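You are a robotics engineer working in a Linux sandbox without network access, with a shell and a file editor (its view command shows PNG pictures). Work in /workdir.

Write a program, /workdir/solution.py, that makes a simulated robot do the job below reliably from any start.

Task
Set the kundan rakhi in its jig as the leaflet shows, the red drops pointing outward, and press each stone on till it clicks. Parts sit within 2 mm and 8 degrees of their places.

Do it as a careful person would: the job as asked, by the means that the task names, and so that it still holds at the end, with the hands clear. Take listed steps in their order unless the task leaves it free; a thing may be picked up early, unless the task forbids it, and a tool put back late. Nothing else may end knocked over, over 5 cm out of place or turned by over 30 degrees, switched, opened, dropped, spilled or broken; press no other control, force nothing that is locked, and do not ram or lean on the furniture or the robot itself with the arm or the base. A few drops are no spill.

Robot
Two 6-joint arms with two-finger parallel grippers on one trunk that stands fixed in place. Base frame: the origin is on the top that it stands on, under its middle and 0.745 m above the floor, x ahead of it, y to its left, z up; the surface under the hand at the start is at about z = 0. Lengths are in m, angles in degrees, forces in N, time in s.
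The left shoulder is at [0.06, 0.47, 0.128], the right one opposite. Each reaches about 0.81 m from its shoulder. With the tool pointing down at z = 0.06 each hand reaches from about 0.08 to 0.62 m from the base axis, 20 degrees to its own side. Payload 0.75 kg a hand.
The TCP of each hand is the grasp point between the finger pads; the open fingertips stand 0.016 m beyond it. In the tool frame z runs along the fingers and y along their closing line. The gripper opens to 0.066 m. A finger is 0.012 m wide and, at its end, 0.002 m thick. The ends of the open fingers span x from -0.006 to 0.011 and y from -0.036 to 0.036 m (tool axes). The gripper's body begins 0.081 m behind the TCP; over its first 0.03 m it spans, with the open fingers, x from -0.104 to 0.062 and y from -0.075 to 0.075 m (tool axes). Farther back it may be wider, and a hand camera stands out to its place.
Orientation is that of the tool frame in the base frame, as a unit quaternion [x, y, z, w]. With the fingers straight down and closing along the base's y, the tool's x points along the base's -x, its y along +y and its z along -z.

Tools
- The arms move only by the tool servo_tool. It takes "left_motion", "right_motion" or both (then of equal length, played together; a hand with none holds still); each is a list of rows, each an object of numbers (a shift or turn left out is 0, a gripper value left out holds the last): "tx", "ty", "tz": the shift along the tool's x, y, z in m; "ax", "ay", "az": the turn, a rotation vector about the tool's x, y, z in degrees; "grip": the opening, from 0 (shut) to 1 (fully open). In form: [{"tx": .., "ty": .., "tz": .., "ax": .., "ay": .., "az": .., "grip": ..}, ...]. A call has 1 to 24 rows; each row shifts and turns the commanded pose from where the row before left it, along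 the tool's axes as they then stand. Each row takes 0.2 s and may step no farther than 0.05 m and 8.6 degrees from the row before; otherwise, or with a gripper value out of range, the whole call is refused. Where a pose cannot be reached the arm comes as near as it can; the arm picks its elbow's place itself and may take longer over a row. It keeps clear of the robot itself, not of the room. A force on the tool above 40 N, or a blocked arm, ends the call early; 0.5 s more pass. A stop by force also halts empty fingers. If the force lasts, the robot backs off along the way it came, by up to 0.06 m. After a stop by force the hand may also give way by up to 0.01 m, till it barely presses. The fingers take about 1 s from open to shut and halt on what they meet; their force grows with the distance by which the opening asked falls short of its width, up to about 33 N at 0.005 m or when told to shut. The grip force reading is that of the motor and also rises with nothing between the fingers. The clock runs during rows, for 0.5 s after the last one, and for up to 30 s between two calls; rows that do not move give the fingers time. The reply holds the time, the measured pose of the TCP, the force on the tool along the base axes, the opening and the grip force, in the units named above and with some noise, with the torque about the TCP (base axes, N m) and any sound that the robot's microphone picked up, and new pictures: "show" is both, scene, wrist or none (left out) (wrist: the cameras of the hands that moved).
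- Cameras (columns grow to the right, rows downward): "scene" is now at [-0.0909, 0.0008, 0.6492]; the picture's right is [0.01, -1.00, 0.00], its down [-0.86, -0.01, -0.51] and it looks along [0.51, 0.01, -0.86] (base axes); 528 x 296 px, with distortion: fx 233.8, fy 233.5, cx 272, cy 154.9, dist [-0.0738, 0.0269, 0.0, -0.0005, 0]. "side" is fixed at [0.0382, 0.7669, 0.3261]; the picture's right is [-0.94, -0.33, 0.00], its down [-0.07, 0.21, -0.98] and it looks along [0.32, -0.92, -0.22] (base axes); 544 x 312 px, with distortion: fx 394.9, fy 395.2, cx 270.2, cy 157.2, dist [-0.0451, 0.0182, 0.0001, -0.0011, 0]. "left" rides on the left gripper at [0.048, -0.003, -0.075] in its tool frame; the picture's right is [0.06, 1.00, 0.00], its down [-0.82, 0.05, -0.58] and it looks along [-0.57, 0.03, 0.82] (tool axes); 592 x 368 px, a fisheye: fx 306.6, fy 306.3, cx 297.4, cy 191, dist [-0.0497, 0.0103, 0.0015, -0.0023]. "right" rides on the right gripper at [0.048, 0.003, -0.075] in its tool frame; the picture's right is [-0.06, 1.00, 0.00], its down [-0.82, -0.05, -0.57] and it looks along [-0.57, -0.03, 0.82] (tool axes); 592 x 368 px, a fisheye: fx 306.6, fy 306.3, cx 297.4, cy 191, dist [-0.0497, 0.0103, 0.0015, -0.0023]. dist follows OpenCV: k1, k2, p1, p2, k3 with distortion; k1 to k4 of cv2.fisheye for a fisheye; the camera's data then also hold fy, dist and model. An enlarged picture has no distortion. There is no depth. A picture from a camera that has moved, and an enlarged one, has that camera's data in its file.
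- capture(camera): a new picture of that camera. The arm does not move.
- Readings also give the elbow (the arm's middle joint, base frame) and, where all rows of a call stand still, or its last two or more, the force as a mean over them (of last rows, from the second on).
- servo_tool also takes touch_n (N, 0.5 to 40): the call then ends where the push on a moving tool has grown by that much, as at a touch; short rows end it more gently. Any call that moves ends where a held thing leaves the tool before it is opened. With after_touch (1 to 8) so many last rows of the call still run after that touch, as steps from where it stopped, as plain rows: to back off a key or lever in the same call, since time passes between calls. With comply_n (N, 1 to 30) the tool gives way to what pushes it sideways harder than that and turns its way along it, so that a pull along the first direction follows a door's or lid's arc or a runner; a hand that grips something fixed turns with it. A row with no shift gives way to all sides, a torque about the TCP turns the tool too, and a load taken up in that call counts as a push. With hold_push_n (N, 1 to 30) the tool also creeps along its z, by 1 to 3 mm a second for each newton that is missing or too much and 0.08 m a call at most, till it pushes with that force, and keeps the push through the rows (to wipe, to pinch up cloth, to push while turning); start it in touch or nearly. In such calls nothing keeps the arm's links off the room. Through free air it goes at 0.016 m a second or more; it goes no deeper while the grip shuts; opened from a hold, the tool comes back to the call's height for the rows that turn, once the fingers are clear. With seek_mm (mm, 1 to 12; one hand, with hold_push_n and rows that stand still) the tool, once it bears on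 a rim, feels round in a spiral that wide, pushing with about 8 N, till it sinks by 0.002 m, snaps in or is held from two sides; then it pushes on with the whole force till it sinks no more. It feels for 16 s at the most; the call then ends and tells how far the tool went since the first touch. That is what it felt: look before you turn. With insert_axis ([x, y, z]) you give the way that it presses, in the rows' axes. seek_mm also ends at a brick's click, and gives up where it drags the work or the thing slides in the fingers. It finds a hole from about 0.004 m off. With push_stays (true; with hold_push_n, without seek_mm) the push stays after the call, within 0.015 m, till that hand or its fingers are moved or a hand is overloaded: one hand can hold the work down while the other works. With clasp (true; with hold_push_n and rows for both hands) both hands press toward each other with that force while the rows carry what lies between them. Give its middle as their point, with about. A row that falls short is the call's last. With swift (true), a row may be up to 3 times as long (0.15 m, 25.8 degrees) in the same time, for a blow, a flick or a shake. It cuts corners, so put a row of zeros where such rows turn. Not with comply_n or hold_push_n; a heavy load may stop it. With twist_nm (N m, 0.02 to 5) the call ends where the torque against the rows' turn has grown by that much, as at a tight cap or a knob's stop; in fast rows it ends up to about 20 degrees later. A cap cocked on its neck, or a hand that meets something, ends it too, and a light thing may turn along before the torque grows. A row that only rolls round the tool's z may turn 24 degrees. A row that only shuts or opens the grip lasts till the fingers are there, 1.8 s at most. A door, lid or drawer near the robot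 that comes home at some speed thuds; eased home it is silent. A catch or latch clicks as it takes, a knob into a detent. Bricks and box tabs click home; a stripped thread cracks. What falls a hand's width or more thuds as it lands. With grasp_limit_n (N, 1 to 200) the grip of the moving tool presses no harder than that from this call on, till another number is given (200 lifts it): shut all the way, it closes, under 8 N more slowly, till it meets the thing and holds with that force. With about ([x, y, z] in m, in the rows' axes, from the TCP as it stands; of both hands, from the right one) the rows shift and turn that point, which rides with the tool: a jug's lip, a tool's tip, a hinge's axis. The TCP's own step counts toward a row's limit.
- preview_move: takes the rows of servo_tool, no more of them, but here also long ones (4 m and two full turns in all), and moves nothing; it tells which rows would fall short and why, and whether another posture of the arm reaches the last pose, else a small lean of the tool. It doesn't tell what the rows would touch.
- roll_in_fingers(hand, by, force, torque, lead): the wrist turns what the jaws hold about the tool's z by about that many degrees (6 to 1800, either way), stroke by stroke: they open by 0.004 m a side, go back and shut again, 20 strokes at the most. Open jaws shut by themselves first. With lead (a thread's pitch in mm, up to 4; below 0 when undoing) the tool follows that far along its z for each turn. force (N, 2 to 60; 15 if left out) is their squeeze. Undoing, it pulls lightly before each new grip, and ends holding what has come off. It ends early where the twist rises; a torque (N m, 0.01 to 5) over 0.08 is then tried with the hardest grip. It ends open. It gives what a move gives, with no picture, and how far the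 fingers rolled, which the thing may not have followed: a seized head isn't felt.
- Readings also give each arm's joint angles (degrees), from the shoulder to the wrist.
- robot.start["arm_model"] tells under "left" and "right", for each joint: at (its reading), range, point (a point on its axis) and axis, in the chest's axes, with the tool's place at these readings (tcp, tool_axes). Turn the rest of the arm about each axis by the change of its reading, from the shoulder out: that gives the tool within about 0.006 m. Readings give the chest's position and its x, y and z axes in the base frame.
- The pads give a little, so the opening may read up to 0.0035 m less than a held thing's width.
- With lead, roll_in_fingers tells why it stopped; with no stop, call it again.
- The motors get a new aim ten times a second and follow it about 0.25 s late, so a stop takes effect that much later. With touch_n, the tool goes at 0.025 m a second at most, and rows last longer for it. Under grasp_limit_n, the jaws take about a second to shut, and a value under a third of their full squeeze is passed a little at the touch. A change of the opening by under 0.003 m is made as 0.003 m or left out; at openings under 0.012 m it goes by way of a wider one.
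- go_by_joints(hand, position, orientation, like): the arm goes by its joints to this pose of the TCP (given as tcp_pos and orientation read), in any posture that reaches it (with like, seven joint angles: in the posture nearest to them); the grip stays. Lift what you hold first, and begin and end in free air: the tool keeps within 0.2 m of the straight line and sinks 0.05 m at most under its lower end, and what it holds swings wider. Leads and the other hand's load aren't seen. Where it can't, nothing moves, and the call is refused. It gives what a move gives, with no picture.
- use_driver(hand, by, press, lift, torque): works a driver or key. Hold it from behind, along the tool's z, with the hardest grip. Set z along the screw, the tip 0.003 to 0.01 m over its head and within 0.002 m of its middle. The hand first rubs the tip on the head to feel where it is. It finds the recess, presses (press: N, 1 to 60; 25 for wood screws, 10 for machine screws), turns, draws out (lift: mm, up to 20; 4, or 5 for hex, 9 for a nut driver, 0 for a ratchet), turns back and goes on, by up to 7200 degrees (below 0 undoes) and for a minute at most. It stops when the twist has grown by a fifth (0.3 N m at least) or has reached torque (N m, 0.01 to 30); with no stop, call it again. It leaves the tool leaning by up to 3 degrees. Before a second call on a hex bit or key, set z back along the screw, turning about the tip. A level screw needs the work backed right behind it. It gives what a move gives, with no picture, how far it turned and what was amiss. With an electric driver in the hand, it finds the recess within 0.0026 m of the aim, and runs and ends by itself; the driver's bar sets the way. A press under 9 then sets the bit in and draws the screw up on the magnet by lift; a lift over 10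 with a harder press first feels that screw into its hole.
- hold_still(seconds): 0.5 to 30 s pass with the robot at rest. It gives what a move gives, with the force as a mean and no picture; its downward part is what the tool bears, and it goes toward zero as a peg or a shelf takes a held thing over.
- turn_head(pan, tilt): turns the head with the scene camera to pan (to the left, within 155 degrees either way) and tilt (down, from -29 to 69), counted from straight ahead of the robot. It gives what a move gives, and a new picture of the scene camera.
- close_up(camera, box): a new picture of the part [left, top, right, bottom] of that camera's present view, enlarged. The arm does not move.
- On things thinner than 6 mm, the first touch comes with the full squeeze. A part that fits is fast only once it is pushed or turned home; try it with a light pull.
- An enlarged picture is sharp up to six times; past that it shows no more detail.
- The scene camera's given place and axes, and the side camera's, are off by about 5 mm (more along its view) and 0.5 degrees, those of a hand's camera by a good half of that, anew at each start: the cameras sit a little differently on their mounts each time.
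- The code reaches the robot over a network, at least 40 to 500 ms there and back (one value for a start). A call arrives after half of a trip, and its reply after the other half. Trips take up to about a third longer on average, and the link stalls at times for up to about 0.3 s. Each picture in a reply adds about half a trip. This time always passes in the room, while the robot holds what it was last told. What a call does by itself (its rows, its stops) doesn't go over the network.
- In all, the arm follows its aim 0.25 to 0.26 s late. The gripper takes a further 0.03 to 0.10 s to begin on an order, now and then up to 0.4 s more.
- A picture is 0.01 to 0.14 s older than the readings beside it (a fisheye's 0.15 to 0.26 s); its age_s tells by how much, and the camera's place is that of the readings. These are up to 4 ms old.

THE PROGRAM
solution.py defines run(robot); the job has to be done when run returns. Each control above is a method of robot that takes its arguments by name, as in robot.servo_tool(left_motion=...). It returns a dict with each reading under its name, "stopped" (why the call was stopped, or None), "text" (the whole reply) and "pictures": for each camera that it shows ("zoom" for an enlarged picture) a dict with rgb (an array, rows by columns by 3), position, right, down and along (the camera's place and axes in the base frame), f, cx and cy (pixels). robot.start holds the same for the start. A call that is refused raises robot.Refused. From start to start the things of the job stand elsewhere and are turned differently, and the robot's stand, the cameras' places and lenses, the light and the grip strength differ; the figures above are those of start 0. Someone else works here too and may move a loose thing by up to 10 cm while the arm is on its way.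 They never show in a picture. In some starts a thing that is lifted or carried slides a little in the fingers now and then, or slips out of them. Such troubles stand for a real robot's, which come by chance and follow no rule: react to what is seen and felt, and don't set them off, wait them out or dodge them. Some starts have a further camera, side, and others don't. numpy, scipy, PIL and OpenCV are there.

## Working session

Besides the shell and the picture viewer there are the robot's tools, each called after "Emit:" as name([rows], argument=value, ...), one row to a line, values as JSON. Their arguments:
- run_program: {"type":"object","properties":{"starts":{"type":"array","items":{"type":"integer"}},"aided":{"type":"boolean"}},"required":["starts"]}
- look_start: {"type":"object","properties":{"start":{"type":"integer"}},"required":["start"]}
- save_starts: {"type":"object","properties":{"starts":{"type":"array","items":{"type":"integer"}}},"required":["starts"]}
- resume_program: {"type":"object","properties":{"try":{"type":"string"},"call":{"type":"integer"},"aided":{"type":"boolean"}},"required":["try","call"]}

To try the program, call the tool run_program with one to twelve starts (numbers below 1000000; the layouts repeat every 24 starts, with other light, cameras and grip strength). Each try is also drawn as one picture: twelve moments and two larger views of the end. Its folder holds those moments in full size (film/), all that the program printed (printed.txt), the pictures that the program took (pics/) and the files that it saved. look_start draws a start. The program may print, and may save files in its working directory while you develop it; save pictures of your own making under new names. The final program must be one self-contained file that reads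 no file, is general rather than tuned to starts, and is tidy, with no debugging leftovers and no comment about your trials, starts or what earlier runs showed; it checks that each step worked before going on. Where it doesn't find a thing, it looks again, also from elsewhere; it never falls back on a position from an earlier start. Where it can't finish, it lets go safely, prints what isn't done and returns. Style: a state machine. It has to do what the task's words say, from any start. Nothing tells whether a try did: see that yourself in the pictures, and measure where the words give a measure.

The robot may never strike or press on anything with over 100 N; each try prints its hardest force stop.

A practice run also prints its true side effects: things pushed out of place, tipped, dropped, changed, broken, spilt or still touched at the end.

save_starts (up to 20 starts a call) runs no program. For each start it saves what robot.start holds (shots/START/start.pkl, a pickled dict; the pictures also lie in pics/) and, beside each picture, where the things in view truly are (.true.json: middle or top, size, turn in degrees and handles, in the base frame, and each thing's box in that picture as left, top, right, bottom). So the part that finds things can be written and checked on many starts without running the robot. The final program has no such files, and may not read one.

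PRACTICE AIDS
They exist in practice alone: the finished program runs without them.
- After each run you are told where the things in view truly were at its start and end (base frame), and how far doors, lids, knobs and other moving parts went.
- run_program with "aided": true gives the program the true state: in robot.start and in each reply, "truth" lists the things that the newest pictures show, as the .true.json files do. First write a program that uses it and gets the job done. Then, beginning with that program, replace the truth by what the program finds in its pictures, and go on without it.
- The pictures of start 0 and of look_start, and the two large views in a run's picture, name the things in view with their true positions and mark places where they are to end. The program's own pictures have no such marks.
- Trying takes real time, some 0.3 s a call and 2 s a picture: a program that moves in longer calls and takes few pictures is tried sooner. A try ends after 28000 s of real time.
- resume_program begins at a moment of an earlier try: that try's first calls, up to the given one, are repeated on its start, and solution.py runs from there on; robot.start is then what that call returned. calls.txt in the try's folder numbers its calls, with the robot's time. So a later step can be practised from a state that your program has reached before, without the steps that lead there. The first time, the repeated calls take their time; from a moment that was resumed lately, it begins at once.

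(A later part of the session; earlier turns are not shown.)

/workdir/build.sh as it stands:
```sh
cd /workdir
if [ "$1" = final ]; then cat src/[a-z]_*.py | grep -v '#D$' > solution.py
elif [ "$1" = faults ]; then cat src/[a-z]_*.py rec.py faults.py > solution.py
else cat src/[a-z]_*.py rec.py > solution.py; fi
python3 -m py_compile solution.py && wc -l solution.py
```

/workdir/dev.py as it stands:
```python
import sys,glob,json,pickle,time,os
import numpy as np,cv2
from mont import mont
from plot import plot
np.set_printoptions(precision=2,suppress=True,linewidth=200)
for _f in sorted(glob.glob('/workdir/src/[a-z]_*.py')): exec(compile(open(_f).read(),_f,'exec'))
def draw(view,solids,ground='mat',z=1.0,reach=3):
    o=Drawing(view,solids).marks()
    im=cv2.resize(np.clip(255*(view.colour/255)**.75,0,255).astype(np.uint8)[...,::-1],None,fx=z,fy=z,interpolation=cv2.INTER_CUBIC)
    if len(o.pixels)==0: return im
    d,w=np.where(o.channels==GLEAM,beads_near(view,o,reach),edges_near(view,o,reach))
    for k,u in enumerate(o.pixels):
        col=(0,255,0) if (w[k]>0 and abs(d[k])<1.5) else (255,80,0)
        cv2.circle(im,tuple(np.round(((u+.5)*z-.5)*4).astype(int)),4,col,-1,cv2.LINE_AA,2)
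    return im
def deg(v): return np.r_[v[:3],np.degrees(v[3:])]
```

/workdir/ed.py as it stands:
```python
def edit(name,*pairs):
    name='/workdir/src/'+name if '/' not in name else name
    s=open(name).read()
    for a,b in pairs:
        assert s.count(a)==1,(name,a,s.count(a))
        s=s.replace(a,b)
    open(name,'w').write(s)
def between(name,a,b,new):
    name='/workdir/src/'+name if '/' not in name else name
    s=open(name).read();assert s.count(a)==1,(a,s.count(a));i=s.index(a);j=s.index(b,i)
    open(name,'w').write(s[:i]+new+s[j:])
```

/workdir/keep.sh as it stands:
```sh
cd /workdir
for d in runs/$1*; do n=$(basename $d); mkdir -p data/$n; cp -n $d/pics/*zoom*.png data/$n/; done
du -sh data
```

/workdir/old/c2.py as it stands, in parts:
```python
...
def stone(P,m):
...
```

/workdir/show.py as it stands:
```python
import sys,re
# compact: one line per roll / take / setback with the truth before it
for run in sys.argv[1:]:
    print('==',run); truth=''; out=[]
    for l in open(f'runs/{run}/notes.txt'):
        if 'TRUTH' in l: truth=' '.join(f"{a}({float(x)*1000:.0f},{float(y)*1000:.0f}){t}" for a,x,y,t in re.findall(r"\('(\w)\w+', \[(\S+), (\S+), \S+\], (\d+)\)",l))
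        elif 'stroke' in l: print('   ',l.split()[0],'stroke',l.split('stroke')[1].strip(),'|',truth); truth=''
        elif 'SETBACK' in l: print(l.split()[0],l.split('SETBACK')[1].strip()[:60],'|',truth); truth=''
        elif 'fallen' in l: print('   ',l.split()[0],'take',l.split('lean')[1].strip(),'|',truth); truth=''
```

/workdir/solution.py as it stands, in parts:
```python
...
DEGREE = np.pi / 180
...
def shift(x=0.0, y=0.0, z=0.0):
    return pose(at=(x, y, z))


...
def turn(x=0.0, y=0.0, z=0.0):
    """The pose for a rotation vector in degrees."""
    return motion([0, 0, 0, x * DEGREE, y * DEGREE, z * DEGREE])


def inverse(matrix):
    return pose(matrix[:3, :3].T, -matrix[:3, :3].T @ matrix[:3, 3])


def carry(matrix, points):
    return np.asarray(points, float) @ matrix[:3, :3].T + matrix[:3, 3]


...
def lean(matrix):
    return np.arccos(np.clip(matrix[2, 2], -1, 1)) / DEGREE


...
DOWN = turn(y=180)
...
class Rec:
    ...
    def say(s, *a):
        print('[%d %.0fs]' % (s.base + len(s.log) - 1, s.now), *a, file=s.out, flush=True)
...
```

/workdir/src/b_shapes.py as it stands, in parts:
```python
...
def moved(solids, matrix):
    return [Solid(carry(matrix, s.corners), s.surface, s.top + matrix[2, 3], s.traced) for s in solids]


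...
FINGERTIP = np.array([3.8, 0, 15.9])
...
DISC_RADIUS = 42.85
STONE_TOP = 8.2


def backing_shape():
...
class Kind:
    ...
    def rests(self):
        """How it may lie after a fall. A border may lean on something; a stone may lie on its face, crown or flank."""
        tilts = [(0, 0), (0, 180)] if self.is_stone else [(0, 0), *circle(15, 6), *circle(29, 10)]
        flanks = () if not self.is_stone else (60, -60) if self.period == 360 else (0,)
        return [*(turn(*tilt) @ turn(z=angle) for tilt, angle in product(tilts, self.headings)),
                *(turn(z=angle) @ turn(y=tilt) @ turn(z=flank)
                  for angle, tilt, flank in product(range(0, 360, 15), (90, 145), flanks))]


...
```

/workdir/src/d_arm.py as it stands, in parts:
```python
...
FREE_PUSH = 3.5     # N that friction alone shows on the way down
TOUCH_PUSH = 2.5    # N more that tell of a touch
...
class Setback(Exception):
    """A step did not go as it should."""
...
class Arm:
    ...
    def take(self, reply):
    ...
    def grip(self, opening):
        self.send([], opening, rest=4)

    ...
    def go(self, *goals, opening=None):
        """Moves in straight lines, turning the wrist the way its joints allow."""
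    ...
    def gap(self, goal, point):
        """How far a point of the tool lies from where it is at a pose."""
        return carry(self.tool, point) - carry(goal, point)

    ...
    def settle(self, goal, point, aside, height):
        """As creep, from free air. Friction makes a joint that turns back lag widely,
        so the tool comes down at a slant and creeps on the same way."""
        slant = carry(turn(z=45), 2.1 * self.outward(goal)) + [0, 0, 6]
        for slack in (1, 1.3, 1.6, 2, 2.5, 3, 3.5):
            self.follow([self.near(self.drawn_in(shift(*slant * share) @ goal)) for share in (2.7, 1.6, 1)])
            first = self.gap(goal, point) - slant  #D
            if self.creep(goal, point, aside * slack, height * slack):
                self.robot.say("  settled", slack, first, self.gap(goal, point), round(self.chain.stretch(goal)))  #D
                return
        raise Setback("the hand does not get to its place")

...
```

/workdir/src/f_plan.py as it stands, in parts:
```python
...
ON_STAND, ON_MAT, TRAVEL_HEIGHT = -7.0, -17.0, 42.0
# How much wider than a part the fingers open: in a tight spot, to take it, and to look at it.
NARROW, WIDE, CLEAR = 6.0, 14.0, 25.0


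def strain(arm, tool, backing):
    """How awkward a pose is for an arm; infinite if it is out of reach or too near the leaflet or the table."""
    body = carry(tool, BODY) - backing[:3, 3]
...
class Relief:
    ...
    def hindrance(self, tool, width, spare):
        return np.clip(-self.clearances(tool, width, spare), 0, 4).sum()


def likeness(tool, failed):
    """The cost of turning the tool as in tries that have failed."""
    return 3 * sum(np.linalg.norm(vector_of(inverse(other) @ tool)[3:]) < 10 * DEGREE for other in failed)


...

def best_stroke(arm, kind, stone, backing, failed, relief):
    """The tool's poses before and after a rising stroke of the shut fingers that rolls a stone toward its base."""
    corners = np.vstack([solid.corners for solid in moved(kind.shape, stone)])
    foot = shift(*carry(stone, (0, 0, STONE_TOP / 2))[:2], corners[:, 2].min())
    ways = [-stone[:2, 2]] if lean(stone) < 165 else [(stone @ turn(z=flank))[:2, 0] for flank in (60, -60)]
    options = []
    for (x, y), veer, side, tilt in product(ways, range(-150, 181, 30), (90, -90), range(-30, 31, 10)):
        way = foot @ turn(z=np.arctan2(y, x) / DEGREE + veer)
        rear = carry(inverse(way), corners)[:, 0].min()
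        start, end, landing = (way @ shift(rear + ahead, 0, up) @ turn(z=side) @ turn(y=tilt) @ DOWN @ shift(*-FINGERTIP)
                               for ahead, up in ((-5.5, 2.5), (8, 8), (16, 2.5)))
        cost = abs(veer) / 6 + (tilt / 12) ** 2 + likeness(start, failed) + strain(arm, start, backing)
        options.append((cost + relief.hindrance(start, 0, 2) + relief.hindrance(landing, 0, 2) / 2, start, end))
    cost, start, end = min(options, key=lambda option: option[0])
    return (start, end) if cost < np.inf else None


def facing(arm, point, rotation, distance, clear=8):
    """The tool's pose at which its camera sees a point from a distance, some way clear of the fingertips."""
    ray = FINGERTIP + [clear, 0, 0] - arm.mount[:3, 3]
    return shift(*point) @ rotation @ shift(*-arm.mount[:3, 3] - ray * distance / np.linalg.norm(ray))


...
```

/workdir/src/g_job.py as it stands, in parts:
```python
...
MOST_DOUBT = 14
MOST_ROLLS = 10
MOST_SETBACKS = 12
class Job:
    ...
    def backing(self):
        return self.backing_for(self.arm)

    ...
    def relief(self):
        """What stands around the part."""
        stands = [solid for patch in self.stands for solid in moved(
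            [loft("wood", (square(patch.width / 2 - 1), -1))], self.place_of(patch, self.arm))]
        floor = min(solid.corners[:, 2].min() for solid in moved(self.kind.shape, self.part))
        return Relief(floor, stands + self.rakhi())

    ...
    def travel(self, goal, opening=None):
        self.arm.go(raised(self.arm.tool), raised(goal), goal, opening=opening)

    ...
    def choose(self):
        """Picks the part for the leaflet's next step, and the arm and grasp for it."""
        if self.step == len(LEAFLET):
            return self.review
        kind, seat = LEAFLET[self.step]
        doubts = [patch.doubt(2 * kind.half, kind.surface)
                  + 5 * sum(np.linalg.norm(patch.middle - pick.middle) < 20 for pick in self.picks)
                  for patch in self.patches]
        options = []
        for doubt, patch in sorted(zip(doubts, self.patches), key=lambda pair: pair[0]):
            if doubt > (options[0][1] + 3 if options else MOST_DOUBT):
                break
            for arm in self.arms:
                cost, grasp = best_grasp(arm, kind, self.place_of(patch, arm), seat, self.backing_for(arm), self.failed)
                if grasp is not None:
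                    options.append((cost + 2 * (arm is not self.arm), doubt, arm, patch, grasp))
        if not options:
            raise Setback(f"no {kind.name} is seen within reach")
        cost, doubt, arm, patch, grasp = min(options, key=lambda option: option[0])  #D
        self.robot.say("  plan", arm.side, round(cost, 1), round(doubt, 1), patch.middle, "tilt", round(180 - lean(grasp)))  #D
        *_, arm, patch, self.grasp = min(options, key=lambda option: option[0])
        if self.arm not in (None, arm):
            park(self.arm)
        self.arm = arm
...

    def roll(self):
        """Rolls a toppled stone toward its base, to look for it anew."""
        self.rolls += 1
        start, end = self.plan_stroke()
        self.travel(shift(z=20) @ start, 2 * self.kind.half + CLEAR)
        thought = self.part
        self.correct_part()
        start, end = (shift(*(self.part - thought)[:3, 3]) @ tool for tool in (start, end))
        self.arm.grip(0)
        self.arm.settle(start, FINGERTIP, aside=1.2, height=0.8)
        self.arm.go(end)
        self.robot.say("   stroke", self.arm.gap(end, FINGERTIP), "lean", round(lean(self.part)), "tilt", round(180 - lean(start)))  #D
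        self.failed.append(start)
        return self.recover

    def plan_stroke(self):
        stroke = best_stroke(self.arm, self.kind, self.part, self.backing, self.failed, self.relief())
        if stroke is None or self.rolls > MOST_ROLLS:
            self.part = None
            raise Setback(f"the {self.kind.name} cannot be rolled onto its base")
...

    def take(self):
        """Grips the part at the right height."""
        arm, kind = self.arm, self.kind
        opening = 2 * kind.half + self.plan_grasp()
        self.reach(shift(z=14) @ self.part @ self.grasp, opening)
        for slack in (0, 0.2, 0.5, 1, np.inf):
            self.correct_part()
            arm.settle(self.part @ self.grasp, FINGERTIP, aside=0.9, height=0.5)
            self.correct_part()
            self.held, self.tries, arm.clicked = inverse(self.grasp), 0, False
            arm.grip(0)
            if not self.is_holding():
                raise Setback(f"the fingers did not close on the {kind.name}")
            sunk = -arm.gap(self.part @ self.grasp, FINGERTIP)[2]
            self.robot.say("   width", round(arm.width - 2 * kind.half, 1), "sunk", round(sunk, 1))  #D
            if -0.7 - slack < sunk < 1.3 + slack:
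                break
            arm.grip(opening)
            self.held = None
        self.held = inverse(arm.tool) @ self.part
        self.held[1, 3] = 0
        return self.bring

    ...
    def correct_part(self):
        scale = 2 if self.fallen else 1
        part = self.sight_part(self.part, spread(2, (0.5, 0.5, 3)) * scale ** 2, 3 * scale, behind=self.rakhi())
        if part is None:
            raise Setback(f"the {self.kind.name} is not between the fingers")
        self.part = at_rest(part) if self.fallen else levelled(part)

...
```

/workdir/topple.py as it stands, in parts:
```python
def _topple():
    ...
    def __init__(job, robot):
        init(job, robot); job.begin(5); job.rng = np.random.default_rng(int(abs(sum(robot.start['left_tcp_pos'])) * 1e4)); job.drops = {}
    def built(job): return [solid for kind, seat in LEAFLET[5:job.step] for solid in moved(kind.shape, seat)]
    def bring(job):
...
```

```bash
cd /workdir && cat > p2.py <<'E'
from ed import *
between('f_plan.py','def best_stroke(','def facing(','''def best_stroke(arm, kind, stone, backing, failed, relief):
    """The tool's poses along a stroke that rolls a toppled stone toward its base, or None."""
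    corners = np.vstack([solid.corners for solid in moved(kind.shape, stone)])
    lowest, mat = corners[:, 2].min(), backing[2, 3] + ON_MAT
    foot = shift(*carry(stone, (0, 0, STONE_TOP / 2))[:2], lowest if lowest > mat + 5 else mat)
    ways = [-stone[:2, 2]] if lean(stone) < 165 else [(stone @ turn(z=flank))[:2, 0] for flank in FLANKS]
    options = []
    for (x, y), veer, side, tilt in product(ways, range(-150, 181, 30), (90, -90), range(-30, 31, 10)):
        way = foot @ turn(z=np.arctan2(y, x) / DEGREE + veer)
        rear = way @ shift(carry(inverse(way), corners)[:, 0].min())
        hand = turn(z=side) @ turn(y=tilt) @ DOWN @ shift(*-FINGERTIP)
        *stroke, landing = (rear @ shift(ahead, 0, up) @ hand for ahead, up in (*STROKE, LANDING))
        cost = abs(veer) / 6 + (tilt / 12) ** 2 + likeness(stroke[0], failed) + strain(arm, stroke[0], backing)
        options.append((cost + 2 * relief.hindrance(stroke[0], 0, 2) + relief.hindrance(landing, 0, 2) / 2, stroke))
    cost, stroke = min(options, key=lambda option: option[0])
    return stroke if cost < np.inf else None


''')
edit('f_plan.py',('''NARROW, WIDE, CLEAR = 6.0, 14.0, 25.0
''','''NARROW, WIDE, CLEAR = 6.0, 14.0, 25.0

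# Ahead of a toppled stone's rear and over its foot: where the shut fingertips go to roll it, and where it lands.
STROKE, LANDING = ((-5.5, 2.3), (0, 2.8), (9.5, 11.5)), (16, 2.5)
'''))
edit('b_shapes.py',('STONE_TOP = 8.2\n','STONE_TOP = 8.2\nFLANKS = (60, -60)      # the ways that a drop\'s straight sides face\n'),
('else (60, -60) if self.period','else FLANKS if self.period'))
between('g_job.py','    def roll(self):','    def take(self):','''    def roll(self):
        """Rolls a toppled stone toward its base with the fingertips, to look for it anew."""
        arm, kind, thought = self.arm, self.kind, self.part
        self.rolls += 1
        stroke = best_stroke(arm, kind, thought, self.backing, self.failed, self.relief())
        if stroke is None or self.rolls > MOST_ROLLS:
            self.part = None
            raise Setback(f"the {kind.name} cannot be rolled onto its base")
        self.travel(shift(z=25) @ stroke[0], 2 * kind.half + CLEAR)
        self.correct_part()
        start, *rest = (shift(*(self.part - thought)[:2, 3]) @ tool for tool in stroke)
        arm.grip(0)
        arm.settle(start, FINGERTIP, aside=1.2, height=1.0)
        arm.go(*rest)
        self.robot.say("   stroke", arm.gap(rest[-1], FINGERTIP), "lean", round(lean(self.part)), "tilt", round(180 - lean(start)))  #D
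        self.failed.append(start)
        return self.recover

''')
edit('g_job.py',('MOST_ROLLS = 10','MOST_ROLLS = 15'),
('''        options = []
        for doubt, patch in sorted(''','''        options, change_of_arm = [], 2 - 3 * len(self.picks)
        for doubt, patch in sorted('''),
('cost + 2 * (arm is not self.arm)','cost + change_of_arm * (arm is not self.arm)'),
('''and the arm and grasp for it."""''','''and the arm and grasp for it. What has failed counts as worse."""'''))
edit('d_arm.py',('''            first = self.gap(goal, point) - slant  #D
''','''            first = self.gap(goal, point) - slant  #D
            if self.push > FREE_PUSH + 2 * TOUCH_PUSH and self.gap(goal, point)[2] > 3:
                raise Setback("something is in the hand's way")
'''))
E
python3 p2.py && sh build.sh final && awk 'length>120{print FNR": "length}' solution.py; cp -r src old/src_042
```

```text
1675 solution.py
```

Emit:
run_program(starts=[656,669])

```text
start 656: the program ran to its end; ended at 519 s after 456 calls; force stops 0; side effects: none; picture: runs/042_start656/film.png
truly, at the start (base frame, m): crystal border middle [0.435, -0.005, 0.023], turned -90.0 degrees; ball chain border middle [0.353, 0.07, 0.023], turned -90.0 degrees; ruby border middle [0.435, 0.07, 0.023], turned -90.0 degrees; centre tile middle [0.365, -0.003, 0.022], turned -90.0 degrees; drop stone middle [0.458, -0.245, 0.024], turned 0.0 degrees; drop stone middle [0.458, -0.325, 0.024], turned 0.0 degrees; drop stone middle [0.414, -0.285, 0.024], turned 0.0 degrees; drop stone middle [0.37, -0.365, 0.024], turned 0.0 degrees; round stone middle [0.455, -0.285, 0.024], turned -90.0 degrees; round stone middle [0.411, -0.365, 0.024], turned -90.0 degrees; round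 stone middle [0.367, -0.245, 0.024], turned -90.0 degrees; round stone middle [0.367, -0.325, 0.024], turned -90.0 degrees; round stone middle [0.411, -0.325, 0.024], turned -90.0 degrees; rakhi tie middle [0.308, -0.237, 0.014]; orange t-shirt middle [0.371, 0.305, 0.032], its own corners (two of the hem, then the upper outer ends) [[0.292, 0.3, 0.001], [0.364, 0.308, 0.001], [0.42, 0.206, 0.001], [0.316, 0.381, 0.001]], the middle of its top edge [0.455, 0.282, 0.005], 20% lying open; rakhi backing middle [0.348, -0.135, 0.034], turned -90.0 degrees
truly, at the end (base frame, m): crystal border middle [0.349, -0.134, 0.03], turned -135.0 degrees; ball chain border middle [0.349, -0.134, 0.033], turned -135.0 degrees; ruby border middle [0.349, -0.134, 0.036], turned 45.0 degrees; centre tile middle [0.348, -0.134, 0.038], turned -135.0 degrees; drop stone middle [0.327, -0.156, 0.031], turned -135.0 degrees; drop stone middle [0.37, -0.157, 0.031], turned -45.0 degrees; drop stone middle [0.327, -0.113, 0.031], turned 134.0 degrees; drop stone middle [0.371, -0.113, 0.031], turned 45.0 degrees; round stone middle [0.311, -0.134, 0.031], turned -90.0 degrees; round stone middle [0.349, -0.097, 0.031], turned 2.0 degrees; round stone middle [0.386, -0.135, 0.031], turned -136.0 degrees; round stone middle [0.348, -0.172, 0.031], turned -46.0 degrees; round stone middle [0.349, -0.135, 0.044], turned -89.0 degrees; orange t-shirt middle [0.371, 0.305, 0.032], its own corners (two of the hem, then the upper outer ends) [[0.292, 0.3, 0.001], [0.364, 0.308, 0.001], [0.42, 0.206, 0.001], [0.316, 0.381, 0.001]], the middle of its top edge [0.455, 0.282, 0.005], 20% lying open; rakhi tie middle [0.308, -0.237, 0.014]; rakhi backing middle [0.349, -0.135, 0.034], turned -90.0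 degrees

start 669: the program ran to its end; ended at 804 s after 609 calls; force stops 0; side effects: none; picture: runs/042_start669/film.png
truly, at the start (base frame, m): crystal border middle [0.385, 0.145, 0.023], turned -90.0 degrees; ball chain border middle [0.303, 0.22, 0.023], turned -90.0 degrees; ruby border middle [0.385, 0.22, 0.023], turned -90.0 degrees; centre tile middle [0.315, 0.147, 0.022], turned -90.0 degrees; drop stone middle [0.408, -0.095, 0.024], turned 0.0 degrees; drop stone middle [0.408, -0.175, 0.024], turned 0.0 degrees; drop stone middle [0.364, -0.135, 0.024], turned 0.0 degrees; drop stone middle [0.32, -0.215, 0.024], turned 0.0 degrees; round stone middle [0.405, -0.135, 0.024], turned -90.0 degrees; round stone middle [0.361, -0.215, 0.024], turned -90.0 degrees; round stone middle [0.317, -0.095, 0.024], turned -90.0 degrees; round stone middle [0.317, -0.175, 0.024], turned -90.0 degrees; round stone middle [0.361, -0.175, 0.024], turned -90.0 degrees; rakhi backing middle [0.298, 0.015, 0.034], turned -90.0 degrees; rakhi tie middle [0.255, 0.119, 0.014]; rakhi board middle [0.323, 0.015, 0.014], turned -90.0 degrees
truly, at the end (base frame, m): crystal border middle [0.298, 0.016, 0.03], turned -48.0 degrees; ball chain border middle [0.298, 0.016, 0.033], turned -49.0 degrees; ruby border middle [0.298, 0.016, 0.036], turned -138.0 degrees; centre tile middle [0.298, 0.016, 0.038], turned -49.0 degrees; drop stone middle [0.277, 0.039, 0.031], turned 133.0 degrees; drop stone middle [0.321, 0.036, 0.031], turned 41.0 degrees; drop stone middle [0.275, -0.005, 0.031], turned -138.0 degrees; drop stone middle [0.318, -0.008, 0.031], turned -51.0 degrees; round stone middle [0.261, 0.018, 0.031], turned -93.0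 degrees; round stone middle [0.3, 0.053, 0.031], turned -46.0 degrees; round stone middle [0.295, -0.022, 0.031], turned -50.0 degrees; round stone middle [0.335, 0.013, 0.031], turned -137.0 degrees; round stone middle [0.298, 0.016, 0.044], turned -136.0 degrees; orange t-shirt middle [0.321, 0.455, 0.032], its own corners (two of the hem, then the upper outer ends) [[0.242, 0.45, 0.001], [0.314, 0.458, 0.001], [0.37, 0.356, 0.001], [0.266, 0.531, 0.001]], the middle of its top edge [0.405, 0.432, 0.005], 20% lying open; rakhi tie middle [0.256, 0.118, 0.014]
Step 6: the red drop stone does not get down to its stud
Step 9: the red drop stone has slid in the fingers
```

```bash
cd /workdir && sed -i 's/job.begin(5)/job.begin(8)/; s/LEAFLET\[5:job.step\]/LEAFLET[8:job.step]/' topple.py && cat src/[a-z]_*.py rec.py topple.py > solution.py; python3 -m py_compile solution.py
```

```text
(no output)
```

Emit:
run_program(starts=[3,4], aided=true)

```text
start 3: the program ran to its end; ended at 1971 s after 1142 calls; force stops 0; side effects: none; picture: runs/043_start3/film.png
truly, at the start (base frame, m): crystal border middle [0.385, 0.195, 0.023], turned -90.0 degrees; ball chain border middle [0.303, 0.27, 0.023], turned -90.0 degrees; ruby border middle [0.385, 0.27, 0.023], turned -90.0 degrees; centre tile middle [0.315, 0.197, 0.022], turned -90.0 degrees; drop stone middle [0.408, -0.045, 0.024], turned 0.0 degrees; drop stone middle [0.408, -0.125, 0.024], turned 0.0 degrees; drop stone middle [0.364, -0.085, 0.024], turned 0.0 degrees; drop stone middle [0.32, -0.165, 0.024], turned 0.0 degrees; round stone middle [0.405, -0.085, 0.024], turned -90.0 degrees; round stone middle [0.361, -0.165, 0.024], turned -90.0 degrees; round stone middle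 [0.317, -0.045, 0.024], turned -90.0 degrees; round stone middle [0.317, -0.125, 0.024], turned -90.0 degrees; round stone middle [0.361, -0.125, 0.024], turned -90.0 degrees; rakhi backing middle [0.298, 0.065, 0.034], turned -90.0 degrees; rakhi tie middle [0.255, 0.169, 0.014]; rakhi board middle [0.323, 0.065, 0.014], turned -90.0 degrees
truly, at the end (base frame, m): crystal border middle [0.385, 0.195, 0.023], turned -90.0 degrees; ball chain border middle [0.303, 0.27, 0.023], turned -90.0 degrees; ruby border middle [0.385, 0.27, 0.023], turned -90.0 degrees; centre tile middle [0.315, 0.197, 0.022], turned -90.0 degrees; drop stone middle [0.408, -0.045, 0.024], turned 0.0 degrees; drop stone middle [0.408, -0.125, 0.024], turned 0.0 degrees; drop stone middle [0.27, 0.052, 0.031], turned -154.0 degrees; drop stone middle [0.32, -0.165, 0.024], turned 0.0 degrees; round stone middle [0.355, 0.066, 0.014], turned 10.0 degrees; round stone middle [0.31, 0.101, 0.031], turned -19.0 degrees; round stone middle [0.275, 0.009, 0.014], turned -74.0 degrees; round stone middle [0.333, 0.054, 0.031], turned 117.0 degrees; round stone middle [0.361, -0.125, 0.024], turned -90.0 degrees; orange t-shirt middle [0.321, 0.504, 0.032], its own corners (two of the hem, then the upper outer ends) [[0.242, 0.5, 0.001], [0.314, 0.508, 0.001], [0.37, 0.406, 0.001], [0.266, 0.581, 0.001]], the middle of its top edge [0.405, 0.482, 0.005], 20% lying open; rakhi tie middle [0.266, 0.163, 0.014]; rakhi leaflet middle [0.571, 0.125, 0.133], turned -92.0 degrees
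Step 9: dropped
Step 9: dropped
Step 9: the red drop stone is not between the fingers
Step 10: dropped
Step 10: the green stone cannot be rolled onto its base
Step 11: dropped
Step 12: dropped
Step 12: something is in the hand's way
Step 12: the green stone is not between the fingers
Step 12: something is in the hand's way
Step 12: something is in the hand's way
Step 12: the green stone is not between the fingers
Step 12: the green stone is not between the fingers
Step 12: the hand does not get to its place
Step 12: something is in the hand's way
Step 12: something is in the hand's way
Step 12: something is in the hand's way
Step 12: the green stone is not between the fingers
Not done: green stone, green stone

start 4: the program ran to its end; ended at 2278 s after 1110 calls; force stops 0; side effects: none; picture: runs/043_start4/film.png
truly, at the start (base frame, m): crystal border middle [0.335, -0.005, 0.023], turned -90.0 degrees; ball chain border middle [0.253, 0.07, 0.023], turned -90.0 degrees; ruby border middle [0.335, 0.07, 0.023], turned -90.0 degrees; centre tile middle [0.265, -0.003, 0.022], turned -90.0 degrees; drop stone middle [0.358, -0.245, 0.024], turned 0.0 degrees; drop stone middle [0.358, -0.325, 0.024], turned 0.0 degrees; drop stone middle [0.314, -0.285, 0.024], turned 0.0 degrees; drop stone middle [0.27, -0.365, 0.024], turned 0.0 degrees; round stone middle [0.355, -0.285, 0.024], turned -90.0 degrees; round stone middle [0.311, -0.365, 0.024], turned -90.0 degrees; round stone middle [0.267, -0.245, 0.024], turned -90.0 degrees; round stone middle [0.267, -0.325, 0.024], turned -90.0 degrees; round stone middle [0.311, -0.325, 0.024], turned -90.0 degrees; rakhi tie middle [0.208, -0.237, 0.014]; rakhi backing middle [0.248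, -0.135, 0.034], turned -90.0 degrees; orange t-shirt middle [0.271, 0.304, 0.032], its own corners (two of the hem, then the upper outer ends) [[0.192, 0.3, 0.001], [0.264, 0.308, 0.001], [0.32, 0.206, 0.001], [0.216, 0.381, 0.001]], the middle of its top edge [0.355, 0.282, 0.005], 20% lying open
truly, at the end (base frame, m): crystal border middle [0.336, -0.004, 0.023], turned -90.0 degrees; ball chain border middle [0.254, 0.071, 0.023], turned -90.0 degrees; ruby border middle [0.336, 0.071, 0.023], turned -90.0 degrees; centre tile middle [0.266, -0.002, 0.022], turned -90.0 degrees; drop stone middle [0.293, -0.247, 0.014], turned -73.0 degrees; drop stone middle [0.358, -0.324, 0.024], turned 0.0 degrees; drop stone middle [0.222, -0.151, 0.031], turned -147.0 degrees; drop stone middle [0.27, -0.364, 0.024], turned 0.0 degrees; round stone middle [0.281, -0.183, 0.015], turned -46.0 degrees; round stone middle [0.285, -0.141, 0.031], turned -147.0 degrees; round stone middle [0.242, -0.192, 0.015], turned -81.0 degrees; round stone middle [0.256, -0.097, 0.031], turned 31.0 degrees; round stone middle [0.312, -0.324, 0.024], turned -90.0 degrees; orange t-shirt middle [0.271, 0.304, 0.032], its own corners (two of the hem, then the upper outer ends) [[0.192, 0.3, 0.001], [0.264, 0.308, 0.001], [0.32, 0.206, 0.001], [0.216, 0.381, 0.001]], the middle of its top edge [0.355, 0.282, 0.005], 20% lying open; rakhi tie middle [0.196, -0.235, 0.014]; rakhi backing middle [0.248, -0.134, 0.034], turned -101.0 degrees
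Step 9: dropped
Step 9: dropped
Step 9: the red drop stone cannot be rolled onto its base
Step 10: dropped
Step 10: something is in the hand's way
Step 10: something is in the hand's way
Step 10: something is in the hand's way
Step 10: something is in the hand's way
Step 10: something is in the hand's way
Step 10: something is in the hand's way
Step 10: something is in the hand's way
Step 10: something is in the hand's way
Step 10: something is in the hand's way
Step 10: the green stone cannot be rolled onto its base
Step 11: dropped
Step 11: something is in the hand's way
Step 11: something is in the hand's way
Step 11: something is in the hand's way
Step 11: something is in the hand's way
Step 11: something is in the hand's way
Step 11: something is in the hand's way
Step 11: something is in the hand's way
Step 12: dropped
Step 12: the green stone is not between the fingers
Step 12: something is in the hand's way
Step 12: something is in the hand's way
Step 12: something is in the hand's way
Step 12: something is in the hand's way
Step 12: something is in the hand's way
Step 12: something is in the hand's way
Step 12: something is in the hand's way
Step 12: something is in the hand's way
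Step 12: something is in the hand's way
Step 12: something is in the hand's way
Not done: green stone, green stone
```

```bash
cd /workdir && sh keep.sh 043; python3 x16.py 043_start3 043_start4 | cut -c1-130; python3 show.py 043_start3 043_start4 | grep -v "stroke\|dropped\|take"
```

```text
2.4G	data
3 96 red 146-> 90 sup 0.79 0.82 z.d -0.6 floor -17.1 [-5.3  0.7  3.1] [10.  -0.4  8.9] moved 10 -2
3 109 red  90->180 sup 0.80 0.69 z.d -1.0 floor -14.9 [-5.5  0.2  0.5] [10.8 -0.4  7.1] moved 4 4
3 126 red 180->146 sup 0.82 0.43 z.d -0.6 floor -20.5 [-6.2 -0.3  6.4] [11.1  0.3 14.6] moved 4 1
3 147 red 146->146 sup 0.82 0.70 z.d -0.6 floor -16.5 [-5.7 -0.1  2.2] [ 9.7 -1.4 12.6] moved 7 -3
3 161 red 146-> 90 sup 0.82 0.75 z.d -0.6 floor -16.2 [-5.5 -0.4  1.7] [ 9.7 -0.9  9.5] moved 9 2
3 183 red  90-> 90 sup 0.83 0.48 z.d -0.9 floor -18.2 [-6.5  0.2  3.9] [ 9.2 -1.9 18.1] moved 2 -1
3 196 red  90->180 sup 0.84 0.56 z.d -0.9 floor -16.9 [-5.1  0.2  2.9] [11.  -0.1 12.7] moved 0 0
== 043_start3
[204 the red drop stone is not between the fingers | d(286,9)180
[606 the green stone cannot be rolled onto its base | r(274,9)171
[999 something is in the hand's way | 
[1007 the green stone is not between the fingers | 
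[1023 something is in the hand's way | 
[1041 something is in the hand's way | 
[1049 the green stone is not between the fingers | 
[1057 the green stone is not between the fingers | 
[1091 the hand does not get to its place | 
[1109 something is in the hand's way | 
[1122 something is in the hand's way | 
[1132 something is in the hand's way | 
[1141 the green stone is not between the fingers | 
== 043_start4
[286 the red drop stone cannot be rolled onto its base | d(293,-248)90
[446 something is in the hand's way | d(293,-248)90 r(237,-191)90
[497 something is in the hand's way | d(293,-248)90 r(237,-191)90
[534 something is in the hand's way | d(293,-248)90 r(237,-191)90
[588 something is in the hand's way | d(293,-248)90 r(237,-191)90
[630 something is in the hand's way | d(293,-248)90 r(237,-191)90
[679 something is in the hand's way | d(293,-248)90 r(237,-191)90
[764 something is in the hand's way | d(293,-247)90 r(251,-192)180
[774 something is in the hand's way | d(293,-247)90 r(251,-192)180
[785 something is in the hand's way | d(293,-247)90 r(251,-192)180
[791 the green stone cannot be rolled onto its base | d(293,-247)90 r(251,-192)180
[855 something is in the hand's way | d(293,-247)90 r(251,-192)180 r(222,-223)0
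[865 something is in the hand's way | d(293,-247)90 r(251,-192)180 r(222,-223)0
[876 something is in the hand's way | d(293,-247)90 r(251,-192)180 r(222,-223)0
[906 something is in the hand's way | d(293,-247)90 r(246,-192)144 r(222,-223)0
[916 something is in the hand's way | d(293,-247)90 r(246,-192)144 r(222,-223)0
[926 something is in the hand's way | d(293,-247)90 r(246,-192)144 r(222,-223)0
[949 something is in the hand's way | d(293,-247)90 r(241,-193)90 r(222,-223)0
[1007 the green stone is not between the fingers | d(293,-247)90 r(279,-182)94 r(241,-193)90
[1018 something is in the hand's way | d(293,-247)90 r(279,-182)94 r(241,-193)90
[1028 something is in the hand's way | d(293,-247)90 r(281,-183)90 r(241,-193)90
[1038 something is in the hand's way | d(293,-247)90 r(281,-183)90 r(241,-193)90
[1048 something is in the hand's way | d(293,-247)90 r(281,-183)90 r(241,-193)90
[1058 something is in the hand's way | d(293,-247)90 r(281,-183)90 r(241,-193)90
[1068 something is in the hand's way | d(293,-247)90 r(281,-183)90 r(241,-193)90
[1078 something is in the hand's way | d(293,-247)90 r(281,-183)90 r(241,-193)90
[1088 something is in the hand's way | d(293,-247)90 r(281,-183)90 r(241,-193)90
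[1098 something is in the hand's way | d(293,-247)90 r(281,-183)90 r(241,-193)90
[1108 something is in the hand's way | d(293,-247)90 r(281,-183)90 r(242,-192)90Traceback (most recent call last):
  File "/workdir/x16.py", line 16, in <module>
    d=(tips[-1]-tips[-2])*[1,1,0];
                ~~~~^^^^
IndexError: list index out of range
```

```bash
cd /workdir && ls && wc -l src/*.py && cat build.sh && diff -r src old/src_042 && echo same
```

```text
__pycache__
an10.py
an11.py
an12.py
an13.py
an14.py
an15.py
an16.py
an17.py
an18.py
an19.py
an20.py
an21.py
an22.py
an23.py
an24.py
an25.py
an6.py
an7.py
an8.py
an9.py
b2.py
build.sh
bundle.pkl
bundle.py
collect.py
data
dev.py
ed.py
exp1.py
exp2.py
f2.py
faults.py
flip.py
flip2.py
keep.sh
lost.py
mont.py
old
ov.py
p1.py
p2.py
pics
plot.py
rec.py
runs
s1.py
s2.py
s3.py
shots
show.py
solution.py
src
start0
t1.py
t10.py
t11.py
t12.py
t13.py
t14.py
t15.py
t16.py
t17.pkl
t17.py
t18.out
t18.py
t19.py
t2.py
t20.py
t3.py
t4.py
t5.py
t6.py
t7.py
t8.py
t9.py
topple.py
v1.py
v2.py
v3.py
v4.py
v5.py
x1.py
x10.py
x11.py
x12.py
x13.py
x14.py
x15.py
x16.py
x17.py
x2.py
x3.py
x4.py
x5.py
x6.py
x7.py
x8.py
x9.py
   90 src/a_geometry.py
  184 src/b_shapes.py
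  355 src/c_vision.py
  284 src/d_arm.py
   70 src/e_survey.py
  148 src/f_plan.py
  578 src/g_job.py
 1709 total
cd /workdir
if [ "$1" = final ]; then cat src/[a-z]_*.py | grep -v '#D$' > solution.py
elif [ "$1" = faults ]; then cat src/[a-z]_*.py rec.py faults.py > solution.py
else cat src/[a-z]_*.py rec.py > solution.py; fi
python3 -m py_compile solution.py && wc -l solution.py
same
```

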